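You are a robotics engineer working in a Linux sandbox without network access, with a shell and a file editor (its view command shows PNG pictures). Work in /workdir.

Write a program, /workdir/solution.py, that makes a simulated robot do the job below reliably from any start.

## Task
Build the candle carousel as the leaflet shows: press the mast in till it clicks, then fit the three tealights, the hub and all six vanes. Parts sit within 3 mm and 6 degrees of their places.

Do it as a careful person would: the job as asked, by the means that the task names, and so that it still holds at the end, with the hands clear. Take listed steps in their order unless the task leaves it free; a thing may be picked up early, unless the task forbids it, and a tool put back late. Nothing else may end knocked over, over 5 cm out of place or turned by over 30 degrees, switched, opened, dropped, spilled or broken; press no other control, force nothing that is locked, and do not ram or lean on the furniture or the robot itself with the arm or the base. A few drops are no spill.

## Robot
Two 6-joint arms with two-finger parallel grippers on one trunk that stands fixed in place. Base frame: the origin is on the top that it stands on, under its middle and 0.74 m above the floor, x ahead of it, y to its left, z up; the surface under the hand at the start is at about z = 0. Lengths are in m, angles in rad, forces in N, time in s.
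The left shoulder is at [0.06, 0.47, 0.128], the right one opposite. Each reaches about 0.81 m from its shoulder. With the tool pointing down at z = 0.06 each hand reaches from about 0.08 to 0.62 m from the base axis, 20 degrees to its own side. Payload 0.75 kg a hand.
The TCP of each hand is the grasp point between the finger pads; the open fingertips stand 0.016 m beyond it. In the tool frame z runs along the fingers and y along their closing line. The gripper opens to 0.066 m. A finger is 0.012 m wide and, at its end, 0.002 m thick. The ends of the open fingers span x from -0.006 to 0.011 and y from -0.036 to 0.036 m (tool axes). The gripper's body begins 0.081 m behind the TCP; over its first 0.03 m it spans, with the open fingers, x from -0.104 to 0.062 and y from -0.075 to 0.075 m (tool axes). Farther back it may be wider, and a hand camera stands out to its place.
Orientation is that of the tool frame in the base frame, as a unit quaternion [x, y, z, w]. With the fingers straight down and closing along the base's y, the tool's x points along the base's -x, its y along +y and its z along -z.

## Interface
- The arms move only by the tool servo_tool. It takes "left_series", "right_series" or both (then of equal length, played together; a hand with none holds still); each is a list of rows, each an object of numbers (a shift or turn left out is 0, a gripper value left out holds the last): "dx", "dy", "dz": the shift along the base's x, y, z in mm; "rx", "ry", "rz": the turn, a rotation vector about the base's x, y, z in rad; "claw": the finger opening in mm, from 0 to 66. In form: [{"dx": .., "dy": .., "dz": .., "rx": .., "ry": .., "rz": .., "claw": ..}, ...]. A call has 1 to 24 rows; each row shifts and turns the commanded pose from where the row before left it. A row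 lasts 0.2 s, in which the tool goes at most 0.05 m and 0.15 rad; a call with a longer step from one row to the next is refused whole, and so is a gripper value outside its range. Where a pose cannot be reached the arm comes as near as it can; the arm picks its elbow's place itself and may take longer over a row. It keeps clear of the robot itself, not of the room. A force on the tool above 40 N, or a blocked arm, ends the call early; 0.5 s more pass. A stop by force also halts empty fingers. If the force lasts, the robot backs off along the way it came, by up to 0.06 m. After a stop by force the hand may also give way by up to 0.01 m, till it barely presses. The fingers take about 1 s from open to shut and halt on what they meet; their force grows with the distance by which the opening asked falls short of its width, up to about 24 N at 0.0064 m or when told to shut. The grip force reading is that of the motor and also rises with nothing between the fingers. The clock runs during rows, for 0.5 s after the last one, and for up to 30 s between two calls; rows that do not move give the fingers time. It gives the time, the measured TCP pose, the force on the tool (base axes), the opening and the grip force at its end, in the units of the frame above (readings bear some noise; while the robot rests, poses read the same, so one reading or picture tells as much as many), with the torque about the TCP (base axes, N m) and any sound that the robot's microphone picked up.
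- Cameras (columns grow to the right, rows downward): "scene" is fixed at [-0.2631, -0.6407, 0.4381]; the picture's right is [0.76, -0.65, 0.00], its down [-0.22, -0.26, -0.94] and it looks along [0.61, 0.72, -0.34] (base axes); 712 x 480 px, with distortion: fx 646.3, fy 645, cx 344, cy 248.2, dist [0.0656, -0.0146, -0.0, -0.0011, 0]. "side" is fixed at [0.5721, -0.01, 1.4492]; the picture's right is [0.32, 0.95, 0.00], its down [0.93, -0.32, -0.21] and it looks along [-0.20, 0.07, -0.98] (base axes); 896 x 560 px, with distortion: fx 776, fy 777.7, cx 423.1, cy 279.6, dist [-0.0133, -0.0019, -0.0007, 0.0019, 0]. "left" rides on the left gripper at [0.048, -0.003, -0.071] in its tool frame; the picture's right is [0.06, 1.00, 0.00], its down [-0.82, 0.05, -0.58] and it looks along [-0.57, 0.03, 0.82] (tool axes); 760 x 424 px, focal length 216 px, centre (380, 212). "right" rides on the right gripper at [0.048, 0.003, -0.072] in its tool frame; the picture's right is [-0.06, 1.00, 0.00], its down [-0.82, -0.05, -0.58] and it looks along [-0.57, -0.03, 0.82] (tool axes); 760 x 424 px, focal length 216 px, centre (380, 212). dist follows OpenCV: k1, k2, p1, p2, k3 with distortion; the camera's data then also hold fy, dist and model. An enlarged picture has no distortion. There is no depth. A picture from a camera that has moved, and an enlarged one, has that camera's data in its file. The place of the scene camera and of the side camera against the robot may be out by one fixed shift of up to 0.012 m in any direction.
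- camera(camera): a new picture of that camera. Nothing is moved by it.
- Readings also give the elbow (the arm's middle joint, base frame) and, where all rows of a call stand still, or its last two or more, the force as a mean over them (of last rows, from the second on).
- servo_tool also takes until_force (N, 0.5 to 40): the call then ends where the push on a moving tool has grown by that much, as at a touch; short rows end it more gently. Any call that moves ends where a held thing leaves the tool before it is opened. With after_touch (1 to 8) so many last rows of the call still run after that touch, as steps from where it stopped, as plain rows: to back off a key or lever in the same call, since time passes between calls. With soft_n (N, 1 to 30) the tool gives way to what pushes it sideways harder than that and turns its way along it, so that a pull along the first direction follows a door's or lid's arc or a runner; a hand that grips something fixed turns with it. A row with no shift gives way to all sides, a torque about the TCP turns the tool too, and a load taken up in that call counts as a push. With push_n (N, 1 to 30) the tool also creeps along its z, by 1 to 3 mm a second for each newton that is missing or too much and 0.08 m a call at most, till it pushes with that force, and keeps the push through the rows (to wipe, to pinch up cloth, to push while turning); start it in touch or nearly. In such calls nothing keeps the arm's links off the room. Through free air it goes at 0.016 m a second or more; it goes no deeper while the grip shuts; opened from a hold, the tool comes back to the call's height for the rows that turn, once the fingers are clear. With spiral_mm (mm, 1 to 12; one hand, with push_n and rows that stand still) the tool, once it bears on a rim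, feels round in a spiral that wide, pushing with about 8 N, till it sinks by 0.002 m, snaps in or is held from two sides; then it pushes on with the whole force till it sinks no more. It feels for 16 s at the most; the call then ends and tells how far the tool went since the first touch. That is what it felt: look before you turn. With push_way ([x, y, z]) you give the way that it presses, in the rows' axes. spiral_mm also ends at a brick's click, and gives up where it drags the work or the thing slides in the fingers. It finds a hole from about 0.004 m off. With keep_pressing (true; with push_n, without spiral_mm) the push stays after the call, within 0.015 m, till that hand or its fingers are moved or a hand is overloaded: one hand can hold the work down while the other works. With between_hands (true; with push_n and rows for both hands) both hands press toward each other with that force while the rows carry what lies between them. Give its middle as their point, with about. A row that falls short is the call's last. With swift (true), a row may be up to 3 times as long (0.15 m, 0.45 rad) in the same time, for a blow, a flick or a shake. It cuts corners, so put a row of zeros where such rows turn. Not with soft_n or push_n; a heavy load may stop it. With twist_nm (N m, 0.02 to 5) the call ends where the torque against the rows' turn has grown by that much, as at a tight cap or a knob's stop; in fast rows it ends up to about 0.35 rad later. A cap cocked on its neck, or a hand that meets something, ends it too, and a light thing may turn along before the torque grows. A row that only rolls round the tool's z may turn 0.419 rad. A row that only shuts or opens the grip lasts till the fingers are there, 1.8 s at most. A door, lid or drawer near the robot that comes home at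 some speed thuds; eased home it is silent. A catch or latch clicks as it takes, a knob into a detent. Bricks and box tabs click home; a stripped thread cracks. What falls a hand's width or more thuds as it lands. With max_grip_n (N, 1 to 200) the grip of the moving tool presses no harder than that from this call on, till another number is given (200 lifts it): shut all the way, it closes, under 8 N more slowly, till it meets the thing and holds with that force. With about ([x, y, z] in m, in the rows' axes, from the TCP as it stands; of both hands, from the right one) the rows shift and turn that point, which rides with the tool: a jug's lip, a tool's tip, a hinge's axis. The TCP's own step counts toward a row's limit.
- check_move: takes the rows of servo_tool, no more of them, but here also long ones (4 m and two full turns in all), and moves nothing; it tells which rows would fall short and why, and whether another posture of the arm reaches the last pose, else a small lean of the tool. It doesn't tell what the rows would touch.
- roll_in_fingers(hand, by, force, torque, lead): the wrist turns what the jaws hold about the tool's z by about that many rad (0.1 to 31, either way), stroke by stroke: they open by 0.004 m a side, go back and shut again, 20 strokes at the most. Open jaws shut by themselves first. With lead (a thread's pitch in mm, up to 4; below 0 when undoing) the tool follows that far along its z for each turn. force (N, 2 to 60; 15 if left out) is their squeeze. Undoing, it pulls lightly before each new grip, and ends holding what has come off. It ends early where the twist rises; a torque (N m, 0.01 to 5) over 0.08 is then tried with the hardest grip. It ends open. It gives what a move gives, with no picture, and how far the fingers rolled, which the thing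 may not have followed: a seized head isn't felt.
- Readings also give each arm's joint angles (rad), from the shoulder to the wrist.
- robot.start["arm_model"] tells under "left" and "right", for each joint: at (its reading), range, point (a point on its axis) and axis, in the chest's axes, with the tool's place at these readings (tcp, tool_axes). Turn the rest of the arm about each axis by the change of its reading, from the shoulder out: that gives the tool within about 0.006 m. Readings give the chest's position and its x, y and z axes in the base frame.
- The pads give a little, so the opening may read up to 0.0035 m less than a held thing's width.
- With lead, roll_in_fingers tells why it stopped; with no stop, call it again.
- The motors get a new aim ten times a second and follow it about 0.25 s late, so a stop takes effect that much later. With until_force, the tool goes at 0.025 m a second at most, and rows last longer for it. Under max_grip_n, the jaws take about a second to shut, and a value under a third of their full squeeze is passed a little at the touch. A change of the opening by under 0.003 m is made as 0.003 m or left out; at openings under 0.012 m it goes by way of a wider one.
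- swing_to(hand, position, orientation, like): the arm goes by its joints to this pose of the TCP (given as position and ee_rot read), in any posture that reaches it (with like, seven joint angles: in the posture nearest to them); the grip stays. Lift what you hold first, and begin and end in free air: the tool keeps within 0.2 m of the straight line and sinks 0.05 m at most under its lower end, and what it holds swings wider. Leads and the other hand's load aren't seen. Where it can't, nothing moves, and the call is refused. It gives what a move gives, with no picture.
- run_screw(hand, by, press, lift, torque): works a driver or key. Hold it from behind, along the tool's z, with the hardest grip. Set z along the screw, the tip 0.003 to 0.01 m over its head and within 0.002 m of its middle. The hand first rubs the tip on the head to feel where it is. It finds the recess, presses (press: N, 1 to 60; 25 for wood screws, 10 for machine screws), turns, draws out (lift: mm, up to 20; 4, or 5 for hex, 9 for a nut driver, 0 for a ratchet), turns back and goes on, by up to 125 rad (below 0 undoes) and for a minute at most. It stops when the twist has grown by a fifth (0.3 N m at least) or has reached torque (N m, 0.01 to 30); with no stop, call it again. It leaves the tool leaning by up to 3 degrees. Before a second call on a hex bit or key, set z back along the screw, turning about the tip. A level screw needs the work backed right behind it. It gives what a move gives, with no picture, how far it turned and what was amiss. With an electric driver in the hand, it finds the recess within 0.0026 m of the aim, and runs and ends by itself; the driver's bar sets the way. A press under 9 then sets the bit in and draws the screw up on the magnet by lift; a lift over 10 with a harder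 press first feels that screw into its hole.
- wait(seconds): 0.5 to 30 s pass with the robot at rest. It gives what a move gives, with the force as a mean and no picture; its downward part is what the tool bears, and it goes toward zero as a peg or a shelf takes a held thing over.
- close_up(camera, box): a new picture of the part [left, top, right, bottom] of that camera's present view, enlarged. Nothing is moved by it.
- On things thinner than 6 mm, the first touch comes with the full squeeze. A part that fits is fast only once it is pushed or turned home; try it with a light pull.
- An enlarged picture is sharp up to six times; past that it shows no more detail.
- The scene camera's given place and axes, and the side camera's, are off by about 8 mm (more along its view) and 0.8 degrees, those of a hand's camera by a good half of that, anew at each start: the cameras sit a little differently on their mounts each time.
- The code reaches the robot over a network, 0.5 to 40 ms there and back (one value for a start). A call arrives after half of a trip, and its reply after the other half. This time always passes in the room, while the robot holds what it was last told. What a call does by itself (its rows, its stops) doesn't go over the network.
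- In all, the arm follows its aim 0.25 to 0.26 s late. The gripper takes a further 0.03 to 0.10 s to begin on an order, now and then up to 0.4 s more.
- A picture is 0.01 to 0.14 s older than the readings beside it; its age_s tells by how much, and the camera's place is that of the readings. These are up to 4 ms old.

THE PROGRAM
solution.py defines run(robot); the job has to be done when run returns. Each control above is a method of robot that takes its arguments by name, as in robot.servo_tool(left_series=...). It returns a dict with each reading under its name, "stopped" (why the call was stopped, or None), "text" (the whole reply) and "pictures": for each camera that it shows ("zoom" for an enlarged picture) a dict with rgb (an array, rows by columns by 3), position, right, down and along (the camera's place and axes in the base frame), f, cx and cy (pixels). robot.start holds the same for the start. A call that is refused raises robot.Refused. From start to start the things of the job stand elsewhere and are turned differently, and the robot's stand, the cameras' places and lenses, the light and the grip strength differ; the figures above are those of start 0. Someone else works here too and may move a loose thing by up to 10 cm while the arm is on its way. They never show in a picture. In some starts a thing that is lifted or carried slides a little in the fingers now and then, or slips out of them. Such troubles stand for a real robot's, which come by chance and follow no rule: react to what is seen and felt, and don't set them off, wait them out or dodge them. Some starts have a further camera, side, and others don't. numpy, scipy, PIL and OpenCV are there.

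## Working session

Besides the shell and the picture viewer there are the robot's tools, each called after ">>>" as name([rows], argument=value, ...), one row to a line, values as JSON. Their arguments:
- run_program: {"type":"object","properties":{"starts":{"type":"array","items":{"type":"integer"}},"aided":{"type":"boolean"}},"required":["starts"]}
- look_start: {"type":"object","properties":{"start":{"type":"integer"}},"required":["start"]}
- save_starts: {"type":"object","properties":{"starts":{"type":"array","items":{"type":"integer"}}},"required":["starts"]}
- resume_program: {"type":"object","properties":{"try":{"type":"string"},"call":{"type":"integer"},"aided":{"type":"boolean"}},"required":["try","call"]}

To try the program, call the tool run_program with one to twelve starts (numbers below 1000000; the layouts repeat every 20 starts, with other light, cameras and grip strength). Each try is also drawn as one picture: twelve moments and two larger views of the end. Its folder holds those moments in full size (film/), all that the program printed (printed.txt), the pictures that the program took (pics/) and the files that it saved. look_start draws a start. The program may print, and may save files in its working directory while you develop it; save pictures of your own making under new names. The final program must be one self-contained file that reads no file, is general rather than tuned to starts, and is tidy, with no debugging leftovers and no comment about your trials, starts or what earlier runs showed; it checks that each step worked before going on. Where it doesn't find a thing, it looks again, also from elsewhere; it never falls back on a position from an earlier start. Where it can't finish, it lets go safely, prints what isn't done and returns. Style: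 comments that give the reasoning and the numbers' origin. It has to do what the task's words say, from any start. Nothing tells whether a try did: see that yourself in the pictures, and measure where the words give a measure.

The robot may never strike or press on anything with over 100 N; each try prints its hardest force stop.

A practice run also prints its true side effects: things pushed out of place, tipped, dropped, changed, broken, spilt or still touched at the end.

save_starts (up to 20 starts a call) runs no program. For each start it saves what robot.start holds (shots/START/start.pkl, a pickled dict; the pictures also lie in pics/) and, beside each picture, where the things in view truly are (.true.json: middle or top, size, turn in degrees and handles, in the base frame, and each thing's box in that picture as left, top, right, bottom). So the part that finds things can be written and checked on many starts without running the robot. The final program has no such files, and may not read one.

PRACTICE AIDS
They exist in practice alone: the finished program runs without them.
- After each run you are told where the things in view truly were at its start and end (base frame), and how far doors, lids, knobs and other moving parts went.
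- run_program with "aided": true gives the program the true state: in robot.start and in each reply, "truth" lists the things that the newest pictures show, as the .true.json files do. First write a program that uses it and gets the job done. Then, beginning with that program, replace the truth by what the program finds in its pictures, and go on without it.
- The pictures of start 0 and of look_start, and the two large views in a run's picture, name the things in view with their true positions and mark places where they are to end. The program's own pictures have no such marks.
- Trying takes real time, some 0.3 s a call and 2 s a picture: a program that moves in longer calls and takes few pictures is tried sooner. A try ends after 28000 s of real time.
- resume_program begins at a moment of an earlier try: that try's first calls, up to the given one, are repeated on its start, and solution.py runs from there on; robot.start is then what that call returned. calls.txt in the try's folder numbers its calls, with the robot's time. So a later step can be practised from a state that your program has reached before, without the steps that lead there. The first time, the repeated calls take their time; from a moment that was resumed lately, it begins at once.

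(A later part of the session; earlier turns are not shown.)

```bash
cd /workdir; cat src/d_kinematics.py src/e_arm.py
```

```text
# --------------------------------------------------------------------------
# The arms' geometry (reduced from robot.start["arm_model"]) and its errors
# --------------------------------------------------------------------------

SIDE = {"left": -1, "right": 1}
UPPER_ARM = np.array([0.06, 0, 0.3])
FOREARM, WRIST_TO_TCP = 0.3, 0.1997
# Waist, shoulder, elbow, forearm roll, wrist pitch, wrist roll. The waist could go on, but
# beyond 1.336 rad check_move says that the arm would meet the robot's body.
LOWEST = np.array([-1.336, -1.815, 0.035, -3.054, -1.832, -3.054])
HIGHEST = np.array([1.336, 1.221, 3.106, 3.054, 2.199, 3.054])
END_MARGIN = np.array([0.025, 0.07, 0.07, 0.07, 0.07, 0.07])    # left free for corrections
DOWN = np.diag([-1.0, 1.0, -1.0])


def about(axis, angles):
    """Stacked rotations about the y (1) or z (2) axis."""
    R = np.zeros(np.shape(angles) + (3, 3))
    i, j = (axis + 1) % 3, (axis + 2) % 3
    R[..., axis, axis] = 1
    R[..., i, i] = R[..., j, j] = np.cos(angles)
    R[..., j, i] = np.sin(angles)
    R[..., i, j] = -R[..., j, i]
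    return R


def links(base, q):
    """Poses of the upper arm, forearm, wrist link and tool, for one set of angles or a stack of them."""
    q = np.asarray(q, float)
    poses = np.zeros(q.shape[:-1] + (4, 4, 4))
    poses[..., 3, 3] = 1
    upper = about(2, q[..., 0]) @ about(1, q[..., 1])
    fore = upper @ about(1, q[..., 2]) @ about(2, q[..., 3])
    wrist = fore @ about(1, q[..., 4])
    for k, R in enumerate((upper, fore, wrist, wrist @ about(2, q[..., 5]))):
        poses[..., k, :3, :3] = R
    poses[..., 1, :3, 3] = upper @ UPPER_ARM
    poses[..., 2, :3, 3] = poses[..., 1, :3, 3] + FOREARM * fore[..., 2]
    poses[..., 3, :3, 3] = poses[..., 2, :3, 3] + WRIST_TO_TCP * wrist[..., 2]
    return base @ poses


def solve(base, poses, flip=1):
    """Joint angles (elbow up) for tool poses; NaN out of reach. `flip` is the sign of the wrist pitch."""
    poses = inverse(base) @ poses
    wrist = poses[..., :3, 3] - WRIST_TO_TCP * poses[..., :3, 2]
    upper, crank = np.linalg.norm(UPPER_ARM), math.atan2(UPPER_ARM[0], UPPER_ARM[2])
    cosine = (stack_dot(wrist, wrist) - upper ** 2 - FOREARM ** 2) / (2 * upper * FOREARM)
    bend = np.arccos(np.where(np.abs(cosine) < 1, cosine, np.nan))
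    waist = np.arctan2(wrist[..., 1], wrist[..., 0])
    lean = (np.arctan2(np.hypot(wrist[..., 0], wrist[..., 1]), wrist[..., 2])
            - np.arctan2(FOREARM * np.sin(bend), upper + FOREARM * cosine))
    W = np.swapaxes(about(2, waist) @ about(1, lean + bend), -1, -2) @ poses[..., :3, :3]
    return np.stack([waist, lean - crank, bend + crank, np.arctan2(flip * W[..., 1, 2], flip * W[..., 0, 2]),
                     flip * np.arccos(np.clip(W[..., 2, 2], -1, 1)),
                     np.arctan2(flip * W[..., 2, 1], -flip * W[..., 2, 0])], axis=-1)


class Calibration:
    """Where an arm truly is when its motors read given angles.

    The readings are off by degrees, but steadily so: a displaced shoulder, an
    offset in each joint and a displaced camera explain them to about half a
    millimetre. These 18 numbers are fitted to camera poses measured against
    the board, and to the fingers as their own camera sees them.
    """

    # Joint offsets; the shoulder's place and turn (wide where they also take up the first guess
    # at the board's place); the camera's place and turn on the hand.
    SPREAD = np.r_[0.01, 0.02, 0.02, 0.05, 0.05, 0.05, 0.02, 0.02, 0.008, 0.01, 0.01, 0.05, [0.003] * 3, [0.02] * 3]

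    def __init__(self, base, mount):
        self.nominal_base, self.nominal_mount = base, mount
        self.sightings = []     # (angles as read, camera pose, information)
        self.finger_sighting = None
        self.spread = np.diag(self.SPREAD ** 2)
        self.adopt(np.zeros(18))

    def adopt(self, errors):
        self.errors, self.offsets = errors, errors[:6]
        self.base, self.mount = moved(self.nominal_base, errors[6:12]), moved(self.nominal_mount, errors[12:])

    def tool(self, read_angles):
        return links(self.base, read_angles + self.offsets)[..., 3, :, :]

    def misfits(self, errors):
        self.adopt(errors)
        cameras = self.tool(np.array([s[0] for s in self.sightings]).reshape(-1, 6)) @ self.mount
        rows = [difference(s[1], camera) for s, camera in zip(self.sightings, cameras)]
        if self.finger_sighting:
            rows.append(difference(self.finger_sighting[0], self.mount))
        return np.array(rows)

    def refit(self):
        """Least squares in which a sighting counts the less, the worse it agrees with the others."""
        floor = np.diag([0.35 * MM] * 3 + [0.06 * DEG] * 3) ** 2
        spreads = [np.linalg.inv(s[2] + np.eye(6)) + floor for s in self.sightings]
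        if self.finger_sighting:
            spreads.append(np.linalg.inv(self.finger_sighting[1] + np.eye(6)) + floor / 4)
        information, errors = np.linalg.inv(spreads), self.errors
        for _ in range(2):
            misfit = self.misfits(errors)
            slope = np.stack([(self.misfits(errors + 1e-5 * e) - misfit) / 1e-5 for e in np.eye(18)], axis=-1)
            weights, weighted = np.ones(len(misfit)), information @ slope
            for _ in range(15):
                normal = np.einsum("n,nij,nik->jk", weights, slope, weighted) + np.diag(self.SPREAD ** -2)
                pull = np.einsum("n,nij,ni->j", weights, weighted, misfit) + errors / self.SPREAD ** 2
                step = -np.linalg.solve(normal, pull)
                left = misfit + slope @ step
                self.disagreement = np.einsum("ni,nij,nj->n", left, information, left) / 6
                weights = 1 / (1 + self.disagreement / 3)
            errors = errors + step
        self.spread = np.linalg.inv(normal)
        self.adopt(errors)
# --------------------------------------------------------------------------
# Moving an arm exactly, although its joints are soft and stick
# --------------------------------------------------------------------------

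class Trouble(Exception):
    """A step did not work out; the caller looks again and tries anew."""


ROW_SHIFT, ROW_TURN, ROWS_A_CALL = 0.045, 0.14, 24     # just under servo_tool's limits


def pose_from_reading(position, quaternion):
    q = unit(np.array(quaternion, float))
    return frame(rot(2 * math.atan2(np.linalg.norm(q[:3]), q[3]) * unit(q[:3])), position)


def camera_pose(picture):
    return orthonormal(frame(np.c_[picture["right"], picture["down"], picture["along"]], picture["position"]))


def joint_axes(base, q):
    """Directions of the six joint axes, a point on each, and the link poses."""
    upper, fore, wrist, tool = poses = links(base, q)
    axes = np.array([base[:3, 2], upper[:3, 1], upper[:3, 1], fore[:3, 2], wrist[:3, 1], tool[:3, 2]])
    return axes, poses[[0, 0, 1, 2, 2, 2], :3, 3], poses


def gravity_torques(q):
    """Rough torques of the links' weight (N m); the masses are guesses that only scale the sag."""
    axes, points, poses = joint_axes(np.eye(4), q)
    torques = np.zeros(6)
    for joints, mass, at in ((2, 0.8, 0.66 * points[2]), (3, 0.7, (points[2] + points[3]) / 2),
                             (6, 0.9, apply(poses[3], [-0.01, 0, -0.11]))):
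        torques[:joints] += 9.81 * mass * stack_dot(np.cross(Z, at - points), axes)[:joints]
    return torques


class Lag:
    """How far each joint stays behind its command: a sag, plus a dead band on the side it came from.

    Both are followed by a small Kalman filter per joint; the starting values
    were measured with slow steps to and fro.
    """

    SAG = np.array([0, -2.8, -2.5, -12, -8, -8]) * 1e-3      # rad per N m

    def __init__(self):
        self.state = np.c_[np.zeros(6), np.array([2, 10.5, 7, 2.5, 3, 2]) * 1e-3]
        self.spread = np.array([np.diag([0.004 ** 2, 0.001 ** 2])] * 6)

    @property
    def band(self):
        return self.state[:, 1]

    def sag(self, q):
        return self.SAG * gravity_torques(q) + self.state[:, 0]

    def learn(self, q, lag, direction, distance):
        """`direction` is +-1 for joints that have just slid slowly, else 0."""
        self.spread[:, 0, 0] += 0.0003 ** 2 + (0.003 * min(distance, 1.0)) ** 2
        surprise = lag - self.sag(q) - direction * self.band
        for j in range(6):
            if direction[j]:
                h = np.array([1, direction[j]])
                gain = self.spread[j] @ h / (h @ self.spread[j] @ h + 0.002 ** 2)
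                self.state[j] += gain * surprise[j]
                self.spread[j] -= np.outer(gain, h @ self.spread[j])
            else:
                self.state[j, 0] += surprise[j] - np.clip(surprise[j], -self.band[j] - 0.004, self.band[j] + 0.004)
        self.state[:, 1] = np.clip(self.band, 0.001, 0.025)


class Arm:
    """One arm. `q` and `pose` are true (calibrated) values; `command` is in the motors' own terms."""

    def __init__(self, robot, side):
        self.robot, self.side = robot, side
        start = robot.start
        self.shoulder = frame(np.array(start["chest axes"]).T, start["chest position"]) @ shift(0.06, -0.47 * SIDE[side])
        self.shoulder = orthonormal(self.shoulder)
        self.other = None
        self.held = self.grip = None    # the thing in the fingers, and its pose in the tool frame
        self.grasp = None
        self.snapped = False            # whether a catch has been heard
        self.casts = []
        self.lag = Lag()
        self.note(start)
        self.calibration = Calibration(self.shoulder, inverse(self.read_pose) @ camera_pose(start["pictures"][side]))
        self.command = None

    def note(self, reply):
        self.reply = reply
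        self.read_pose = pose_from_reading(reply[self.side + "_position"], reply[self.side + "_ee_rot"])
        self.opening = reply[self.side + "_opening"]
        s = SIDE[self.side]
        coarse = np.array(reply[self.side + "_joint angles"])[[0, 1, 3, 4, 5, 6]] * [s, 1, 1, s, 1, s]
        # The pose reads finer than the joints, but near a straight wrist it doesn't tell the two rolls apart.
        fine = solve(self.shoulder, self.read_pose, np.sign(coarse[4]) or 1)
        self.read_angles = fine if np.all(np.abs(fine - coarse) < 0.03) else coarse

    @property
    def q(self):
        return self.read_angles + self.calibration.offsets

    @property
    def pose(self):
        return self.calibration.tool(self.read_angles)

    def tool(self, q):
        return links(self.calibration.base, q)[..., 3, :, :]

    def angles(self, poses, flip=None):
        """True joint angles for true tool poses; NaN where out of reach or too near a joint's end."""
        q = solve(self.calibration.base, poses, flip or np.sign(self.q[4]) or 1)
        read = q - self.calibration.offsets
        usable = np.all((read > LOWEST + END_MARGIN) & (read < HIGHEST - END_MARGIN), axis=-1)
        # A nearly straight elbow or wrist turns small corrections into wide swings.
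        usable &= (read[..., 2] > 0.48) & (np.abs(read[..., 4]) > 0.25)
        return np.where(usable[..., None], q, np.nan)

    def call(self, method, **arguments):
        try:
            reply = method(**arguments)
        except self.robot.Refused as refusal:
            raise Trouble("the robot refused a move: %s" % refusal) from None
        self.snapped |= "heard: snap" in reply["text"]
        for arm in (self, self.other):
            arm.note(reply)
            if arm.held:
                arm.held.pose = arm.pose @ arm.grip
        return reply

    def anchor(self):
        """Make the command known exactly: rows are relative to it, but no reading tells it."""
        self.command = self.read_angles + self.lag.sag(self.q)
        pose = links(self.shoulder, self.command)[3]
        half = rot_vector(pose[:3, :3]) / 2
        quaternion = np.r_[math.sin(np.linalg.norm(half)) * unit(half), math.cos(np.linalg.norm(half))]
        self.call(self.robot.swing_to, hand=self.side, position=pose[:3, 3].tolist(), orientation=quaternion.tolist(),
                  like=list(self.reply[self.side + "_joint angles"]))

    def send(self, commands, opening=None):
        """One row for each set of commanded angles."""
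        poses = links(self.shoulder, np.vstack([self.command, commands]))[:, 3]
        rows = []
        for a, b in zip(poses, poses[1:]):
            step = difference(a, b)
            count = 1 + int(max(np.linalg.norm(step[:3]) / 0.0495, np.linalg.norm(step[3:]) / 0.149))
            values = (step * [1e3, 1e3, 1e3, 1, 1, 1] / count).tolist()
            rows += [dict(zip(("dx", "dy", "dz", "rx", "ry", "rz"), values)) for _ in range(count)]
        if opening is not None:
            rows[0]["claw"] = min(66.0, max(0.0, opening / MM))
        for first in range(0, len(rows), ROWS_A_CALL):
            series = {self.side + "_series": rows[first:first + ROWS_A_CALL]}
            reply = self.call(self.robot.servo_tool, **series)
            if reply["stopped"] or "as far as the arm can" in reply["text"]:
                log("cut short", reply["text"][:600], reply["stopped"])
                self.anchor()
                raise Trouble("a move was cut short: %s" % (reply["stopped"] or "out of reach"))
        self.command = commands[-1]

    def rows_between(self, a, b, speed):
        """Angles from a to b, evenly spaced so that no row is too long."""
        poses = self.tool(np.linspace(a, b, 13))
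        steps = np.array([apart(p, n) for p, n in zip(poses, poses[1:])])
        count = max(12 * (steps / [ROW_SHIFT, ROW_TURN]).max() / speed, np.abs(b - a).max() / 0.3)
        return np.linspace(a, b, max(1, math.ceil(count)) + 1)[1:]

    def follow(self, path, opening=None, rest=1):
        """Go through closely spaced true angles, leading each joint by its lag; then rest for some rows."""
        before, command = self.q, self.command
        direction, commands = np.zeros(6), []
        for q, move in zip(path, np.diff(np.vstack([before, path]), axis=0)):
            direction = np.where(np.abs(move) > 1e-4, np.sign(move), direction)
            lead = self.lag.sag(q) + direction * self.lag.band
            command = np.where(direction != 0, q - self.calibration.offsets + lead, command)
            commands.append(command)
        self.send(np.array(commands + [command] * rest), opening)
        gone = self.q - before
        self.lag.learn(self.q, command - self.read_angles, direction * (np.abs(gone) > 0.002), np.linalg.norm(gone))

    def line(self, goal, step):
        """True angles along a straight line of the tool, `step` (m) apart."""
        start = self.pose
        d = difference(start, goal)
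        count = math.ceil(max(np.linalg.norm(d[:3]) / step, np.linalg.norm(d[3:]) / min(8 * step, 0.11), 1))
        poses = np.array([moved(start, d * k / count) for k in range(1, count + 1)])
        path = solve(self.calibration.base, poses, np.sign(self.q[4]) or 1)
        read = path - self.calibration.offsets
        if not (np.all((read > LOWEST + END_MARGIN / 3) & (read < HIGHEST - END_MARGIN / 3))
                and np.abs(np.diff(np.vstack([self.q, path]), axis=0)).max() < 0.5):
            raise Trouble("a short straight move is out of reach")
        return path

    def spare_big_joints(self, path, point):
        """Leave out joint moves that are too small to be made, and let the wrist make up for them.

        A joint slips by 3 to 5 mrad at the least. At the waist that is 2 mm,
        at the wrist under 1 mm, for a lean that doesn't matter.
        """
        now = self.q
        stay = np.abs(path - now).max(0) < [0.006, 0.004, 0.004, 0, 0, 0.008]
        path = np.where(stay, now, path), path[-1]
        goal, (axes, points, poses) = self.tool(path[1]), joint_axes(self.calibration.base, path[0][-1])
        at = apply(poses[3], point)
        weights = 1 / np.array([0.3 * MM, 0.3 * MM, 1 * MM, 0.015, 0.015, 0.015])
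        slope = np.c_[np.cross(axes, at - points), axes].T * weights[:, None] * ~stay
        miss = np.r_[apply(goal, point) - at, difference(poses[3], goal)[3:]] * weights
        change = np.linalg.solve(slope.T @ slope + np.eye(6) / 0.03 ** 2, slope.T @ miss)
        path = path[0] + np.linspace(0, 1, len(path[0]) + 1)[1:, None] * change
        return np.where(np.abs(path - now).max(0) < 0.0015, now, path)

    def go(self, goal, step=0.012, within=None, point=TIP, **options):
        """Move straight to a pose; with `within` (m), correct till `point` of the tool is that near."""
        self.follow(self.spare_big_joints(self.line(goal, step), point), **options)
        for _ in range(4 if within else 0):
            if self.miss(goal, point) < within:
                break
            self.follow(self.spare_big_joints(self.line(goal, step), point))

    def miss(self, goal, point=TIP):
        """How far a point of the tool is from where it should be; height counts half."""
        return np.linalg.norm((apply(self.pose, point) - apply(goal, point)) * [1, 1, 0.5])
```

```bash
cd /workdir; cat src/f_scene.py src/g_finding.py
```

```text
# --------------------------------------------------------------------------
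# What stands where, how near an arm comes to it, and routes around it
# --------------------------------------------------------------------------

ROUTE_MARGIN = 0.016
ROWS_PER_RAD = np.array([11, 11, 10, 7, 7, 7])      # roughly, from the row limits and each joint's lever
# Balls (link, x, y, z, radius in mm) that cover an arm; those of the fingers move with the opening.
ARM_BALLS = ([(0, 0, 0, 200, 40), (0, 30, 0, 290, 50), (1, 0, 0, 0, 55), (2, 0, 0, 0, 45)]
             + [(1, 0, 0, z, 42) for z in (60, 120, 180, 240)]
             + [(3, 0, 0, -160, 45), (3, -4, 0, -125, 42), (3, 51, 0, -86, 20), (3, -80, 0, -111, 38)]
             + [(3, x, y, -94, 27) for x in (-22, 14) for y in (-58, -20, 20, 58)])
LINK_BALLS = 9     # the first nine are the arm without its hand
FINGER_BALLS = [(3, 2, 10, 7), (2, 5, 0, 9), (1, 9, -13, 13), (0, 13, -30, 19), (-12, 18, -54, 18), (14, 18, -54, 18),
                (1, 19, -72, 22)]


def arm_balls(arm, q, opening=None, loaded=True):
    """Centres and radii of the balls around an arm and what it holds, for stacked angles."""
    half = (arm.opening if opening is None else opening) / 2 / MM
    balls = ARM_BALLS + [(3, x, side * (y + half), z, r) for x, y, z, r in FINGER_BALLS for side in (1, -1)]
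    if arm.held and loaded:
        balls = balls + [(3, *point, 4) for point in apply(arm.grip, arm.held.shape.outposts()) / MM]
    balls = np.array(balls, float)
    poses = links(arm.calibration.base, q)[..., balls[:, 0].astype(int), :3, :]
    return (poses @ np.c_[balls[:, 1:4] * MM, np.ones(len(balls))][..., None])[..., 0], balls[:, 4] * MM


def leaflet_gap(points):
    """Distance from the leaflet, which leans away by 30 degrees behind the board, wherever along it it stands."""
    x, y, z = np.moveaxis(points, -1, 0)
    return np.maximum(np.maximum((0.165 - x) * 0.87 + z * 0.49, z - 0.27), np.abs(y) - 0.27)


class Scene:
    def __init__(self, arms):
        self.arms = arms
        self.board = Thing("board", BOARD, np.eye(4))
        self.blocks = Thing("blocks", BLOCKS, np.eye(4))
        self.base = Thing("base", BASE, BASE_POSE)
        self.parts = [Thing("mast", MAST, shift(STAND[0] * MM, STAND[1] * MM, 0.013))]      # first sought in its stand
        self._cloud = None, None

    @property
    def fixed(self):
        return [self.board, self.blocks, self.base]

    @property
    def things(self):
        return self.fixed + self.parts

    def seated(self, name):
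        return [p for p in self.parts if p.name == name and p.seat]

    def loose(self, name=None):
        return [p for p in self.standing()[1:] if name in (None, p.name) and not p.seat]

    def rotor(self):
        """The hub on its needle, and the vanes that turn with it."""
        return self.seated("hub") + self.seated("vane")

    def reseat(self):
        """Put what is assembled back on its true place, which the last look may have seen a millimetre off."""
        self.base.pose = BASE_POSE
        for part in self.seated("mast") + self.seated("tealight") + self.rotor():
            part.pose = part.seat.pose

    def spin_rotor(self, angle):
        seat = self.seated("hub")[0].seat
        seat.local = seat.local @ turn(Z, angle)
        self.reseat()

    def standing(self):
        """The small things that are in nobody's hand."""
        return [self.blocks] + [p for p in self.parts if all(p is not arm.held for arm in self.arms)]

    def floor_gap(self, points):
        """Distance from the table, the board and the base."""
        z = points[..., 2]
        board = np.maximum((np.abs(points[..., :2]) - BOARD_HALF).max(-1), z - BOARD_TOP)
        base = np.maximum(np.linalg.norm(points[..., :2] - self.base.pose[:2, 3], axis=-1) - BASE_RADIUS * MM,
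                          z - BOARD_TOP - BASE_HEIGHT * MM)
        return np.minimum(np.minimum(z, board), base)

    def room_gap(self, points):
        """Distance from all big things: also the leaflet, the walls, the robot's trunk and the arms' feet."""
        walls = (TABLE_HALF[1] + 0.005 - np.abs(points[..., 1]), TABLE_HALF[0] - points[..., 0])
        gap = np.min([self.floor_gap(points), leaflet_gap(points), *walls], axis=0)
        feet = [arm.calibration.base[:2, 3] for arm in self.arms]
        posts = [(foot, radius, top) for foot in feet for radius, top in ((0.112, 0.025), (0.08, 0.17))]
        for centre, radius, top in posts + [(sum(feet) / 2 - [0.06, 0], 0.055, 1.0)]:
            away = np.linalg.norm(points[..., :2] - centre, axis=-1) - radius
            gap = np.minimum(gap, np.maximum(away, points[..., 2] - top))
        return gap

    def cloud(self):
        standing = self.standing()
        key = b"".join(t.pose.tobytes() for t in standing)
        if key != self._cloud[0]:
            self._cloud = key, cKDTree(np.vstack([apply(t.pose, t.shape.skin(4)[0]) for t in standing]))
        return self._cloud[1]

    def arm_gap(self, arm, q, opening=None, other=True, loaded=True):
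        """How near the whole arm comes to anything, for stacked angles; coarse and on the safe side."""
        centres, radii = arm_balls(arm, q, opening, loaded)
        gaps = np.minimum(self.room_gap(centres), 0.1)
        low = centres[..., 2] - radii < 0.24
        gaps[low] = np.minimum(gaps[low], self.cloud().query(centres[low], distance_upper_bound=0.08)[0] - 1 * MM)
        gaps = (gaps - radii).min(-1)
        # Folded tighter than this, the hand would come near its own upper arm.
        gaps = np.minimum(gaps, 0.2 * (2.95 - q[..., 2] - 0.5 * np.maximum(0, q[..., 4] - 1.2)) + ROUTE_MARGIN)
        if other:
            gaps = np.minimum(gaps, ball_gap(centres, radii, *arm_balls(arm.other, arm.other.q)))
        return gaps

    def link_gap(self, arm, q):
        """How near an arm comes to the room and the mast, leaving out its hand."""
        centres, radii = arm_balls(arm, q)
        centres, radii = centres[..., :LINK_BALLS, :], radii[:LINK_BALLS]
        return (np.minimum(self.room_gap(centres), self.cloud().query(centres)[0]) - radii).min(-1)

    def hand_gap(self, tool, opening, things):
        """How near a hand comes to the room and to some things; good to about a millimetre."""
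        fingers = fingers_shape(round(opening / MM))
        corners = apply(tool, np.vstack([fingers.corners, GRIPPER.corners]))
        gap = min(self.room_gap(corners).min(), self.floor_gap(apply(tool, fingers.skin(9)[0])).min(), 0.03)
        back = inverse(tool)
        for thing in things:
            if gap < 0:
                break
            gap = min(gap, gap_to_hand(back @ thing.pose, thing.shape, fingers, gap))
        return gap

    def route(self, arm, goal, opening=None, other=True):
        """Way points from where the arm is to the goal's angles; None if no way is found."""
        ends = np.array([arm.q, goal])
        end_balls = arm_balls(arm, ends, opening)[0]
        end_gaps = self.arm_gap(arm, ends, opening, other)

        def advance(a, b):
            """The last free angles on the straight way from a to b; b itself if all are free."""
            q = np.linspace(a, b, 3 + int(4 * np.linalg.norm((b - a) * ROWS_PER_RAD)))
            # Near its ends a route may be as tight as they are, but it has to get clear soon.
            away = np.linalg.norm(arm_balls(arm, q, opening)[0][:, None] - end_balls, axis=-1).max(-1)
            needed = np.minimum(ROUTE_MARGIN, (end_gaps - 1.5 * MM + 0.15 * away).min(-1))
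            count = np.cumprod(self.arm_gap(arm, q, opening, other) >= needed).sum()
            return b if count == len(q) else q[max(count - 3, 0)]

        if advance(ends[0], goal) is goal:
            return [goal]
        # The obvious detours, up or back from either end, are tried first.
        detours = arm.angles(np.array([shift(z=up) @ pose @ shift(z=-back) for pose in arm.tool(ends) for up, back in
                                       ((0.03, 0), (0.07, 0), (0.13, 0), (0.2, 0), (0, 0.04), (0.06, 0.05), (0, 0.09))]))
        detours = detours[~np.isnan(detours).any(1)]
        rng, ways = np.random.default_rng(0), []
        for attempt in range(4):
            way = grow_trees(ends, rng.permutation(detours), advance, rng, 150 if ways else 500)
            if way:
                ways.append(straightened(straightened(way[::-1], advance)[::-1], advance))
        return min(ways, key=lambda way: sum(3 + np.linalg.norm(np.diff(way, axis=0) * ROWS_PER_RAD, axis=1)))[1:] if ways else None


def grow_trees(ends, detours, advance, rng, rounds):
    """A way between two sets of angles, by two random trees that grow toward each other (RRT-Connect)."""
    trees = [[[end]] for end in ends]       # each node is kept as the whole way to it

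    def grow(tree, target):
        way = tree[np.argmin(np.linalg.norm((np.array([way[-1] for way in tree]) - target) * ROWS_PER_RAD, axis=1))]
        tree.append(way + [advance(way[-1], target)])
        return tree[-1]

    for count in range(rounds):
        tree, other = trees[count % 2], trees[1 - count % 2]
        if count // 2 < len(detours):
            target = detours[count // 2]
        else:
            around = tree[rng.integers(len(tree))][-1] if count % 4 < 2 else ends[0] + rng.random() * (ends[1] - ends[0])
            target = around + rng.uniform(0.3, 1.6) * rng.normal([0, -0.15, -0.05, 0, 0, 0], [0.25, 0.25, 0.25, 0.2, 0.3, 0.2])
            target = np.clip(target, np.maximum(LOWEST + 2 * END_MARGIN, [-9, -9, 0.5, -9, 0.3, -9]), HIGHEST - 2 * END_MARGIN)
        way = grow(tree, target)
        rest = grow(other, way[-1])
        if rest[-1] is way[-1]:
            return (way + rest[-2::-1])[::1 - 2 * (count % 2)]
    return None


def straightened(way, advance):
    """A way with its corners cut: from each point on to the farthest one that can be reached straight."""
    points = [a + share * (b - a) for a, b in zip(way, way[1:]) for share in (0, 0.25, 0.5, 0.75)] + [way[-1]]
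    kept = [0]
    while kept[-1] < len(points) - 1:
        kept.append(next(k for k in range(len(points) - 1, kept[-1], -1)
                         if k == kept[-1] + 1 or advance(points[kept[-1]], points[k]) is points[k]))
    return [points[k] for k in kept]


def ball_gap(centres, radii, other_centres, other_radii):
    square = (stack_dot(centres, centres)[..., None] + stack_dot(other_centres, other_centres)[..., None, :]
              - 2 * centres @ np.swapaxes(other_centres, -1, -2))
    return (np.sqrt(np.maximum(square, 0)) - radii[:, None] - other_radii).min((-1, -2))


def gap_to_hand(pose, shape, fingers, enough):
    """Distance of a shape (posed in the tool frame) from the hand; `enough` if it is farther than that."""
    middle = np.array([-0.02, 0, -0.07])
    if np.linalg.norm(apply(pose, shape.centre) - middle) > shape.radius + 0.13 + enough:
        return enough
    points = apply(pose, np.vstack([shape.skin(3)[0], shape.corners]))
    gap = enough
    for hand, doubt in ((fingers, 0), (GRIPPER, 4 * MM)):     # the gripper's body is known less well
        reach = gap + doubt
        near = points[np.all((points > hand.corners.min(0) - reach) & (points < hand.corners.max(0) + reach), axis=1)]
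        if len(near):
            gap = min(gap, hand.distance(near).min() - doubt)
    tips = fingers.corners[fingers.corners[:, 2] > 0]
    return min(gap, shape.distance(apply(inverse(pose), tips)).min())
# --------------------------------------------------------------------------
# Finding loose parts, however they lie
# --------------------------------------------------------------------------

# The colour that gives a part away, the middle of that colour on it, and the least vote that a real one gets.
LOOKS = {"vane": (PINK, apply(PETAL, [0.035, 0, 0]), 0.3), "hub": (WOOD, 0.012 * Z, 0.25),
         "mast": (WOOD, 0.06 * Z, 0.2), "tealight": (RED, 0.01 * Z, 0.2)}


def silhouettes(view, things, margin):
    """A mask of where some things show in a view, grown by `margin` pixels."""
    mask = np.zeros(view.size[::-1], np.uint8)
    for thing in things:
        for solid in thing.shape.opaque:
            pixels, depth = view.project(apply(thing.pose, solid.corners))
            if depth.min() > 0.003:
                outline = cv2.convexHull(np.clip(pixels, -2e4, 2e4).round().astype(np.int32))
                cv2.fillConvexPoly(mask, outline, 1)
    return cv2.dilate(mask, np.ones((2 * margin + 1,) * 2, np.uint8)).astype(np.float32)


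class Votes:
    """For each small cube over the table: how much it looks pink, wooden or red from all sides.

    A view votes +1 where it sees the colour and -1 where it sees the bare
    board or table through the cube, so only the parts themselves stay positive.
    """

    CELL = 0.0025
    CHANNEL = {PINK: 0, WOOD: 1, BRASS: 1, GREY: 1, RED: 2, WICK: 2}

    def __init__(self, views, scene, known, low=(-0.42, -0.58), high=(0.2, 0.58, 0.065)):
        self.origin = np.r_[low, -2 * self.CELL]
        nx, ny, nz = self.size = np.ceil((high - self.origin) / self.CELL).astype(int)
        self.cubes = np.zeros((nz, ny, nx, 4), np.float32)
        for view in views:
            self.add(view, scene, known)
        self.cubes /= self.cubes[..., 3:] + 0.3     # a cube that few views show stays near 0
        # The fourth channel now takes the distance from what a part can rest on.
        points = np.stack(np.meshgrid(np.arange(nx), np.arange(ny), [0]), -1)[:, :, 0] * self.CELL + self.origin
        blocks = [(np.abs(points[..., :2] - s.centre[:2]) - np.ptp(s.corners, axis=0)[:2] / 2).max(-1)
                  for s in BLOCKS.solids]
        holes = [(np.abs(points[..., :2] - np.array(at) * MM)).max(-1) for at in HOLDERS + [STAND]]
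        blocks = np.maximum(np.min(blocks, axis=0), 6 * MM - np.min(holes, axis=0))
        for layer in self.cubes:
            layer[..., 3] = np.minimum(scene.floor_gap(points), np.maximum(blocks, points[..., 2] - HOLDER_TOP * MM))
            layer[leaflet_gap(points) < -0.01, :3] = 0      # the parts printed on it are none
            points[..., 2] += self.CELL
        for thing in known:
            (x, y, z), distance = self.around(thing, 5)
            self.cubes[z, y, x, 3] = np.minimum(self.cubes[z, y, x, 3], distance)

    def around(self, thing, margin):
        """The indices of the cubes in a box round a thing, and their distances from it."""
        corners = (apply(thing.pose, thing.shape.corners) - self.origin) / self.CELL
        low, high = np.maximum(corners.min(0) - margin, 0), np.minimum(corners.max(0) + margin + 1, self.size)
        index = np.stack(np.meshgrid(*map(np.arange, low.astype(int), high.astype(int))), -1).reshape(-1, 3)
        return index.T, thing.shape.distance(apply(inverse(thing.pose), index * self.CELL + self.origin))

    def add(self, view, scene, known):
        rays = view.rays(np.stack(np.meshgrid(*map(np.arange, view.size)), -1))
        # Near, steep views count most. Level ones not at all, which also drops what lies behind the camera.
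        weight = np.minimum(0.25 * np.maximum(-rays[..., 2], 0) / view.pose[2, 3], 1) ** 2 * (rays[..., 2] < -0.3)
        weight *= 1 - silhouettes(view, view.blockers, 2)
        unexplained = 1 - silhouettes(view, [scene.blocks] + known, 1)
        bare = np.maximum(view.mask(TEAL), view.mask(WHITE)) * (1 - silhouettes(view, [scene.base], 1))
        votes = [view.mask(colour) * unexplained - bare for colour in (PINK, WOOD, RED)]
        votes[0] += view.mask(PINK) * (1 - unexplained) * (1 - silhouettes(view, known, 1))
        votes = (np.dstack(votes + [np.full_like(bare, 255)]) * weight[..., None] / 255).astype(np.float32)
        lens = np.array([[view.f, 0, view.middle[0]], [0, view.f, view.middle[1]], [0, 0, 1]])
        to_pixels = lens @ inverse(view.pose)[:3] @ frame(self.CELL * np.eye(3), self.origin)
        for k, layer in enumerate(self.cubes):
            plane = np.c_[to_pixels[:, :2], to_pixels[:, 2:] @ [k, 1]]
            layer += cv2.warpPerspective(votes, plane, layer.shape[1::-1], flags=cv2.INTER_LINEAR | cv2.WARP_INVERSE_MAP)
        view.forget()

    def at(self, points):
        index = np.clip(np.rint((points - self.origin) / self.CELL).astype(int), 0, self.size - 1)
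        return self.cubes[index[..., 2], index[..., 1], index[..., 0]]

    def score(self, shape, poses):
        """Mean vote over a shape's skin, less what it sinks into its support or floats above it."""
        points, _, colours = shape.skin(6, True)
        channels = np.array([self.CHANNEL[c] for c in colours])
        shares = 1 / (np.bincount(channels)[channels] * len(set(channels)))
        cubes = self.at(points @ np.swapaxes(poses[:, :3, :3], 1, 2) + poses[:, None, :3, 3])
        gap = cubes[..., 3].min(1)
        return cubes[:, np.arange(len(points)), channels] @ shares - 0.04 * np.maximum(np.abs(gap) / MM - 2.5, 0)

    def peaks(self, colour, count):
        """The middles of the strongest patches of a colour."""
        positive = np.maximum(self.cubes[..., self.CHANNEL[colour]] - 0.15, 0) * (self.cubes[..., 3] > 0)
        plan, found = cv2.GaussianBlur(positive.sum(0), (0, 0), 3), []
        for _ in range(count):
            y, x = np.unravel_index(np.argmax(plan), plan.shape)
            if plan[y, x] < 0.05:
                break
            column = positive[:, max(y - 3, 0):y + 4, max(x - 3, 0):x + 4].sum((1, 2)) + 1e-6
            found.append(np.array([x, y, column @ np.arange(len(column)) / column.sum()]) * self.CELL + self.origin)
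            cv2.circle(plan, (int(x), int(y)), 11, 0, -1)
        return found

    def erase(self, thing):
        """Take back the votes that a found thing accounts for."""
        index, distance = self.around(thing, 3)
        x, y, z = index[:, distance < 3 * MM]
        self.cubes[z, y, x, :3] = np.minimum(self.cubes[z, y, x, :3], 0)

    def poses(self, shape, middle, peak, upright):
        """The best few, distinct poses of a shape whose coloured `middle` is near a peak."""
        rng = np.random.default_rng(0)
        count = 3000
        # Half the guesses lie any way at all, the others about level.
        any_way = np.arange(count)[:, None] % 2 * (not upright)
        lean = rng.normal(size=(count, 3)) * [0.15, 0.15, 0] + any_way * rng.uniform(-math.pi, math.pi, (count, 3)) * X
        spin = rng.uniform(-math.pi, math.pi, (2, count))
        R = about(2, spin[0]) @ Rotation.from_rotvec(lean).as_matrix() @ about(2, spin[1] * (shape is not VANE))
        places = peak + rng.normal(size=(count, 3)) * 4 * MM

        def scored(R, places):
            poses = np.tile(np.eye(4), (len(R), 1, 1))
            poses[:, :3, :3], poses[:, :3, 3] = R, places - R @ middle
            return poses, self.score(shape, poses) - upright * np.maximum(0.95 - R[:, 2, 2], 0) * 5

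        best = np.argsort(-scored(R, places)[1])[:40]
        for size, families in zip(np.geomspace(1, 0.15, 10), (40, 40, 30, 30, 20, 20, 14, 14, 14, 14)):
            best = np.repeat(best[:families], 24)
            steps = rng.normal(size=(len(best), 6)) * size * (np.arange(len(best)) % 24 > 0)[:, None]
            R = Rotation.from_rotvec(0.13 * steps[:, 3:]).as_matrix() @ R[best]
            places = places[best] + 2.5 * MM * steps[:, :3]
            poses, scores = scored(R, places)
            best = scores.reshape(-1, 24).argmax(1) + 24 * np.arange(families)
            best = best[np.argsort(-scores[best])]
        distinct = []
        for k in best[scores[best] > scores[best[0]] - 0.12]:
            if all(pose_change(shape, poses[k], other)[1] > 15 * DEG for other in distinct):
                distinct.append(poses[k])
        return distinct[:4], scores[best[0]]


def pose_change(shape, a, b):
    """How far a shape moves, and how far it turns, leaving out turns that make no difference."""
    distance = np.linalg.norm(apply(a, shape.datum) - apply(b, shape.datum))
    if shape in (HUB, MAST):
        return distance, math.acos(np.clip(a[:3, 2] @ b[:3, 2], -1, 1))
    return distance, apart(a, b)[1]


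def settled(shape, pose):
    """A part stood on its flat foot where it is: on the board, on the table, or aslant on the board's edge."""
    middle = apply(pose, shape.centre)
    upright = frame(level(pose)[:3, :3], [*middle[:2], BOARD_TOP])
    beyond = np.abs(middle[:2]) - BOARD_HALF
    if beyond.max() < 0:
        return upright
    out = np.eye(3)[beyond.argmax()] * np.sign(middle)
    foot = shape.corners[shape.corners[:, 2] < 1.5 * MM] @ upright[:3, :3].T @ out + beyond.max()
    if foot.min() > 0:
        return shift(z=-BOARD_TOP) @ upright
    slope = math.atan2(BOARD_TOP, foot.max())
    edge = upright[:3, 3] - beyond.max() * out
    aslant = frame(rot(slope * np.cross(Z, out)), edge) @ shift(*-edge) @ upright
    return shift(*(middle - apply(aslant, shape.centre))[:2]) @ aslant


def best_views(views, thing, others, count):
    """The views that show most of a thing."""
    points = apply(thing.pose, thing.shape.outposts())

    def worth(view):
        pixels, depth = view.project(points)
        seen = view.inside(pixels, depth)
        return view.unhidden(points[seen], others).sum() * view.f / np.linalg.norm(points[0] - view.pose[:3, 3])

    worths = np.array([worth(view) for view in views])
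    return [views[k] for k in np.argsort(-worths)[:count] if worths[k] > 0.25 * worths.max()]


def best_fit(name, poses, upright, views, votes, others):
    """Of some rough poses, the one that fits the pictures' edges best: (fit, thing)."""
    shape, belief = SHAPES[name], prior(3 * MM, 0.15)
    if upright:
        # The votes can't tell where the hub's slots are, nor surely which bulge of a heart is its point.
        spins = (0, 15, 30, 45) if shape is HUB else (0, 120, 240)
        poses = [settled(shape, pose @ turn(Z, spin * DEG)) for pose in poses[:1 if shape is HUB else 3] for spin in spins]
        belief = prior([3 * MM, 3 * MM, 0.3 * MM], [0.01, 0.01, 0.15])
    ranked = []
    for pose in poses:
        thing = Thing(name, shape, pose)
        pairs = [(view, thing) for view in best_views(views, thing, others, 5)]
        fit = fit_edges(pairs, [thing], others, (4, 3, 2, 1.5), belief)
        thing.information = fit.information + belief
        ranked.append((fit.agreement + votes.score(shape, thing.pose[None])[0], fit, thing))
    log(name, np.array([r[0] for r in ranked]), "share %.2f" % max(ranked, key=lambda r: r[0])[1].share, thing.pose[:3, 3] / MM)
    return max(ranked, key=lambda entry: entry[0])[1:]


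def find_parts(views, scene, wanted, known, **region):
    """Things of the wanted {name: count} that the views show beside the known ones, and places worth a closer look."""
    votes, found = Votes(views, scene, known, **region), []
    # Tealights and the hub look much alike any way up; they are sought fallen only if none stands.
    for name, upright in (("tealight", True), ("vane", False), ("hub", True), ("mast", False), ("hub", False),
                          ("tealight", False)):
        shape, (colour, middle, least) = SHAPES[name], LOOKS[name]
        count = wanted.get(name, 0) - sum(thing.name == name for thing in found)
        peaks = votes.peaks(colour, 2 * count + 2) if count else []
        guesses = [(*votes.poses(shape, middle, peak, upright), peak) for peak in peaks]
        for _ in range(3 * len(guesses)):
            if not count or not guesses:
                break
            poses, score, peak = guesses.pop(np.argmax([guess[1] for guess in guesses]))
            if score < least:
                break
            # A part found meanwhile may have taken this guess's votes.
            if votes.score(shape, poses[0][None])[0] < score - 0.05:
                guesses.append((*votes.poses(shape, middle, peak, upright), peak))
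                continue
            fit, thing = best_fit(name, poses, upright, views, votes, scene.fixed + known + found)
            if fit.share > shape.least_share:
                found.append(thing)
                votes.erase(thing)
                count -= 1
    colours = {LOOKS[name][0] for name, count in wanted.items() if count > sum(thing.name == name for thing in found)}
    return found, [peak for colour in colours for peak in votes.peaks(colour, 2)]
```

```bash
cd /workdir; cat src/h_cell.py
```

```text
# --------------------------------------------------------------------------
# Both arms in the scene: travelling, looking, and the opening survey
# --------------------------------------------------------------------------

# Tool poses for the right arm in the robot's frame (mirrored for the left): x, y, z (m), then its
# turn about the vertical and its leans about its own y and x (degrees). They were chosen so that
# every place in reach is seen from several sides, and every joint swings far enough to tell its
# offset from the others'. All keep the arm above the mast, and clear of the leaflet and the wall.
SURVEY = [(0.26, -0.20, 0.30, -10, -5, -5), (0.15, -0.11, 0.25, 20, -5, -20), (0.15, -0.09, 0.23, -30, 20, -25),
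          (0.42, -0.33, 0.25, -135, 35, 30), (0.18, -0.37, 0.22, -40, 10, -27), (0.22, -0.43, 0.18, 35, 0, -25),
          (0.37, -0.06, 0.23, 165, 35, -5), (0.44, -0.38, 0.23, 170, -5, 0)]
PARKED = (0.28, -0.42, 0.28, 0, 0, 0)


def board_agreement(view, poses, pixels, teal):
    """For stacked camera poses: how well teal pixels fall on the bare board, and the others off it."""
    rays = np.c_[(pixels - view.middle) / view.f, np.ones(len(pixels))] @ np.swapaxes(poses[:, :3, :3], 1, 2)
    eyes = poses[:, None, :3, 3]
    slope = rays[..., :2] / np.maximum(-rays[..., 2:], 0.05)
    on_board = -(np.abs(eyes[..., :2] + slope * (eyes[..., 2:] - BOARD_TOP)) - BOARD_HALF).max(-1)
    off_base = np.linalg.norm(eyes[..., :2] + slope * (eyes[..., 2:] - 0.02) - [-0.01, 0], axis=-1) - 0.088
    return np.clip(np.minimum(on_board, off_base) / 0.006, -1, 1) @ teal / len(pixels)


def search_camera(view, spread):
    """A rough camera pose from the board's outline alone, by a narrowing random search."""
    rng = np.random.default_rng(0)
    pixels = rng.integers(0, view.size, (2500, 2))
    pixels = pixels[view.mask(BLACK)[pixels[:, 1], pixels[:, 0]] < 100][:1200]
    teal = view.mask(TEAL)[pixels[:, 1], pixels[:, 0]] / 127.5 - 1
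    steps = rng.normal(size=(600, 6)) * spread
    for _ in range(9):
        poses = np.array([moved(view.pose, step) for step in steps])
        score = board_agreement(view, poses, pixels, teal) - 0.001 * ((steps / spread) ** 2).sum(1)
        best = steps[np.argsort(-score)[:25]]
        steps = np.vstack([best[:5], rng.multivariate_normal(best.mean(0), 1.5 * np.cov(best.T), 200)])
    return moved(view.pose, best[0])


class Cell:
    def __init__(self, robot):
        self.robot = robot
        self.arms = self.left, self.right = Arm(robot, "left"), Arm(robot, "right")
        self.left.other, self.right.other = self.right, self.left
        self.scene = Scene(self.arms)

    def posture(self, arm, x, y, z, spin, lean_y, lean_x):
        s = SIDE[arm.side]
        R = rot(s * spin * DEG * Z) @ DOWN @ rot(np.array([s * lean_x, lean_y, 0]) * DEG)
        return arm.angles(arm.calibration.base @ inverse(arm.shoulder) @ frame(R, (x, s * y, z)))

    def travel(self, arm, goal, opening=None, meeting=False):
        """Take the arm to these angles by a clear route; the other arm makes way unless they are to meet."""
        widest = max(arm.opening, opening or 0)
        # Leave room for the short moves that follow.
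        if not meeting and ball_gap(*arm_balls(arm, goal, widest), *arm_balls(arm.other, arm.other.q)) < 0.06:
            self.park(arm.other, make_way=False)
        way = self.scene.route(arm, goal, widest)
        if way is None and not meeting and self.scene.route(arm, goal, widest, other=False):
            self.park(arm.other, make_way=False)
            way = self.scene.route(arm, goal, widest)
        if way is None:
            raise Trouble("no clear route")
        self.drive(arm, way, opening)

    def drive(self, arm, way, opening=None):
        path = []
        for a, b in zip([arm.q] + way, way):
            # Each stretch eases out, so that the lagging arm cuts no corner and comes to rest evenly.
            rows = np.vstack([a, arm.rows_between(a, b, 1.0)])
            path += list(rows[1:-1]) + [b + 0.3 * (rows[-2] - b), b]
        arm.follow(np.array(path), opening)

    def park(self, arm, make_way=True):
        goal = self.posture(arm, *PARKED)
        if np.abs(goal - arm.q).max() > 0.05:
            if make_way:
                return self.travel(arm, goal)
            way = self.scene.route(arm, goal)
            if way is None:
                raise Trouble("the arms are in each other's way")
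            self.drive(arm, way)

    def look(self, arm, at=None, radius=0.0):
        """A picture from the hand's camera; given a ball (m), an enlarged one of just that."""
        if at is None:
            picture = self.robot.camera(camera=arm.side)["pictures"][arm.side]
            arm.casts += filter(None, [colour_cast(picture["rgb"])])
        else:
            whole = self.robot.start["pictures"][arm.side]
            size = np.array(whole["rgb"].shape[1::-1])
            x, y, depth = apply(inverse(arm.pose @ arm.calibration.mount), at)
            depth = max(depth, 0.02)
            # Enlarged pictures gain detail up to six times.
            half = size / 2 * np.clip(2 * whole["f"] * radius / depth / size[1], 1 / 6, 1)
            middle = np.clip(whole["f"] * np.array([x, y]) / depth + [whole["cx"], whole["cy"]], half, size - half)
            box_px = np.r_[middle - half, middle + half].round().astype(int).tolist()
            picture = self.robot.close_up(camera=arm.side, box=box_px)["pictures"]["zoom"]
        return self.view_of(arm, picture)

    def view_of(self, arm, picture):
        view = View(picture, arm.pose @ arm.calibration.mount, np.median(arm.casts or [(0, 0)], axis=0))
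        view.arm, view.read_angles = arm, arm.read_angles
        view.blockers = [Thing("fingers", fingers_shape(round(a.opening / MM)), a.pose) for a in self.arms]
        view.blockers.append(Thing("gripper", GRIPPER, arm.other.pose))
        return view

    def in_view(self, arm, thing):
        """Whether a hand's camera would show a thing well from where it is."""
        view = self.view_of(arm, self.robot.start["pictures"][arm.side])
        points = apply(thing.pose, thing.shape.outposts())
        pixels, depth = view.project(points)
        seen = view.inside(pixels, depth, 20) & view.unhidden(points, [t for t in self.scene.things if t is not thing])
        return np.linalg.norm(view.pose[:3, 3] - thing.middle) < 0.27 and seen.mean() > 0.55

    def viewpoint(self, arm, thing, back, lean=(0, 45), unlike=()):
        """Angles from which the hand's camera sees a thing well, from a direction unlike some others."""
        at = thing.middle
        R = np.array([rot(tip * DEG * heading(azimuth)) @ DOWN @ rot(spin * DEG * Z)
                      for tip in range(lean[0], lean[1] + 1, 15) for azimuth in range(0, 360, 30)
                      for spin in range(0, 360, 45)])
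        tools = np.tile(np.eye(4), (len(R), 1, 1))
        tools[:, :3, :3], tools[:, :3, 3] = R, at - back * R[:, :, 2]
        q = arm.angles(tools, 1)
        usable = np.flatnonzero(~np.isnan(q).any(1))
        if not len(usable):
            return None
        usable = usable[self.scene.arm_gap(arm, q[usable], other=False) > ROUTE_MARGIN]
        q, eyes = q[usable], (tools[usable] @ arm.calibration.mount)[:, :3, 3]
        cost = awkwardness(q) + 0.03 * np.linalg.norm((q - arm.q) * ROWS_PER_RAD, axis=1)
        for eye in unlike:
            cost += 3 * (unit(eyes - at) @ unit(eye - at)).clip(0) ** 4
        points = apply(thing.pose, thing.shape.outposts())
        others = [t for t in self.scene.things if t is not thing]
        best = np.argsort(cost)[:25]
        for k in best:
            cost[k] += 4 * (1 - unhidden(eyes[k], points, others).mean())
        return q[best[np.argmin(cost[best])]] if len(best) else None

    def localise(self, view, roughly):
        """Fit the camera to the board and what is fixed on it. Gives the fit."""
        fixed, things = self.scene.fixed, self.scene.things
        expected, tool = view.pose, view.blockers[self.arms.index(view.arm)]
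        movers = [view, tool]
        if roughly:
            motion = search_camera(view, np.array([0.02, 0.02, 0.008, 0.06, 0.06, 0.06])) @ inverse(view.pose)
            view.pose, tool.pose = motion @ view.pose, motion @ tool.pose
            fit_edges([(view, t) for t in fixed[::2]], movers, things, (20, 12, 8), prior(0.02, 0.1), expected)
        return fit_edges([(view, t) for t in fixed], movers, things, (8, 5, 3, 2, 2, 1), prior(0.02, 0.1), expected)

    def calibrate_with(self, view):
        calibration = view.arm.calibration
        expected = view.pose
        fit = self.localise(view, len(calibration.sightings) < 3)
        if fit.share < 0.5 and len(calibration.sightings) >= 3:
            self.repose(view)
            fit = self.localise(view, True)
        log(view.arm.side, "share %.2f" % fit.share, fit.count, np.array(apart(expected, view.pose)) / [MM, DEG])
        if fit.share >= 0.45 and fit.count > 100:
            calibration.sightings.append((view.read_angles, view.pose, fit.information))
            calibration.refit()
        else:
            self.repose(view)

    def repose(self, view):
        """Put a view where the present calibration says it was."""
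        tool = view.arm.calibration.tool(view.read_angles)
        view.pose = tool @ view.arm.calibration.mount
        view.blockers[self.arms.index(view.arm)].pose = tool

    def find_board(self, views):
        """Move the world's origin from the robot to the board's middle, as the first pictures show it."""
        guesses = []
        for view in views:
            seen_from = view.pose
            view.pose = shift(-0.35) @ seen_from      # only the middle of the search: the board is within reach
            guesses.append(search_camera(view, np.array([0.08, 0.1, 0.008, 0.06, 0.06, 0.1]))[:2, 3] - seen_from[:2, 3])
        log("board", guesses)
        for arm in self.arms:
            arm.calibration.nominal_base = shift(*np.mean(guesses, axis=0)) @ arm.shoulder
            arm.calibration.adopt(arm.calibration.errors)

    def sight_fingers(self, arm, views):
        """The board can't tell how the camera is turned about the tool's axis; the fingers in its picture do."""
        fingers = Thing("fingers", fingers_shape(round(arm.opening / MM)), np.eye(4))
        views = [copy.copy(view) for view in views]
        for view in views:
            view.pose, view.blockers = arm.calibration.mount, []
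        fit = fit_edges([(view, fingers) for view in views], views, [], (4, 3, 2, 1, 0.5), prior(0.002, 0.02))
        log("fingers", fit.share, difference(arm.calibration.mount, views[0].pose) * 1e3, np.array(fit.doubt()) * 1e3)
        if fit.share > 0.4:
            arm.calibration.finger_sighting = views[0].pose, fit.information / len(views)
            arm.calibration.refit()

    def sweep(self, arm, postures):
        """Views from those of some postures that are free; each one also improves the calibration."""
        views = []
        for posture in postures:
            goal = self.posture(arm, *posture)
            if not np.isnan(goal).any() and self.scene.arm_gap(arm, goal[None], other=False)[0] > ROUTE_MARGIN:
                with contextlib.suppress(Trouble):
                    self.travel(arm, goal)
                    views.append(self.look(arm))
                    self.calibrate_with(views[-1])
        return views

    def survey(self):
        """Look over the table with both hands' cameras, and calibrate the arms on the way. Gives the views."""
        views = []
        for arm in self.arms:
            arm.anchor()
            # Until the board is found, stay above the tallest thing on it, the mast.
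            arm.go(frame(arm.pose[:3, :3], np.maximum(arm.pose[:3, 3], [0, -1, 0.24])), 0.04, opening=WIDE_OPEN)
            self.drive(arm, [self.posture(arm, *SURVEY[0])])
            views.append(self.look(arm))
        self.find_board(views)
        for view in views:
            self.repose(view)
            self.calibrate_with(view)
        for arm in self.arms:
            views += self.sweep(arm, SURVEY[1:])
            self.sight_fingers(arm, [view for view in views if view.arm is arm][:4])
        return views
```

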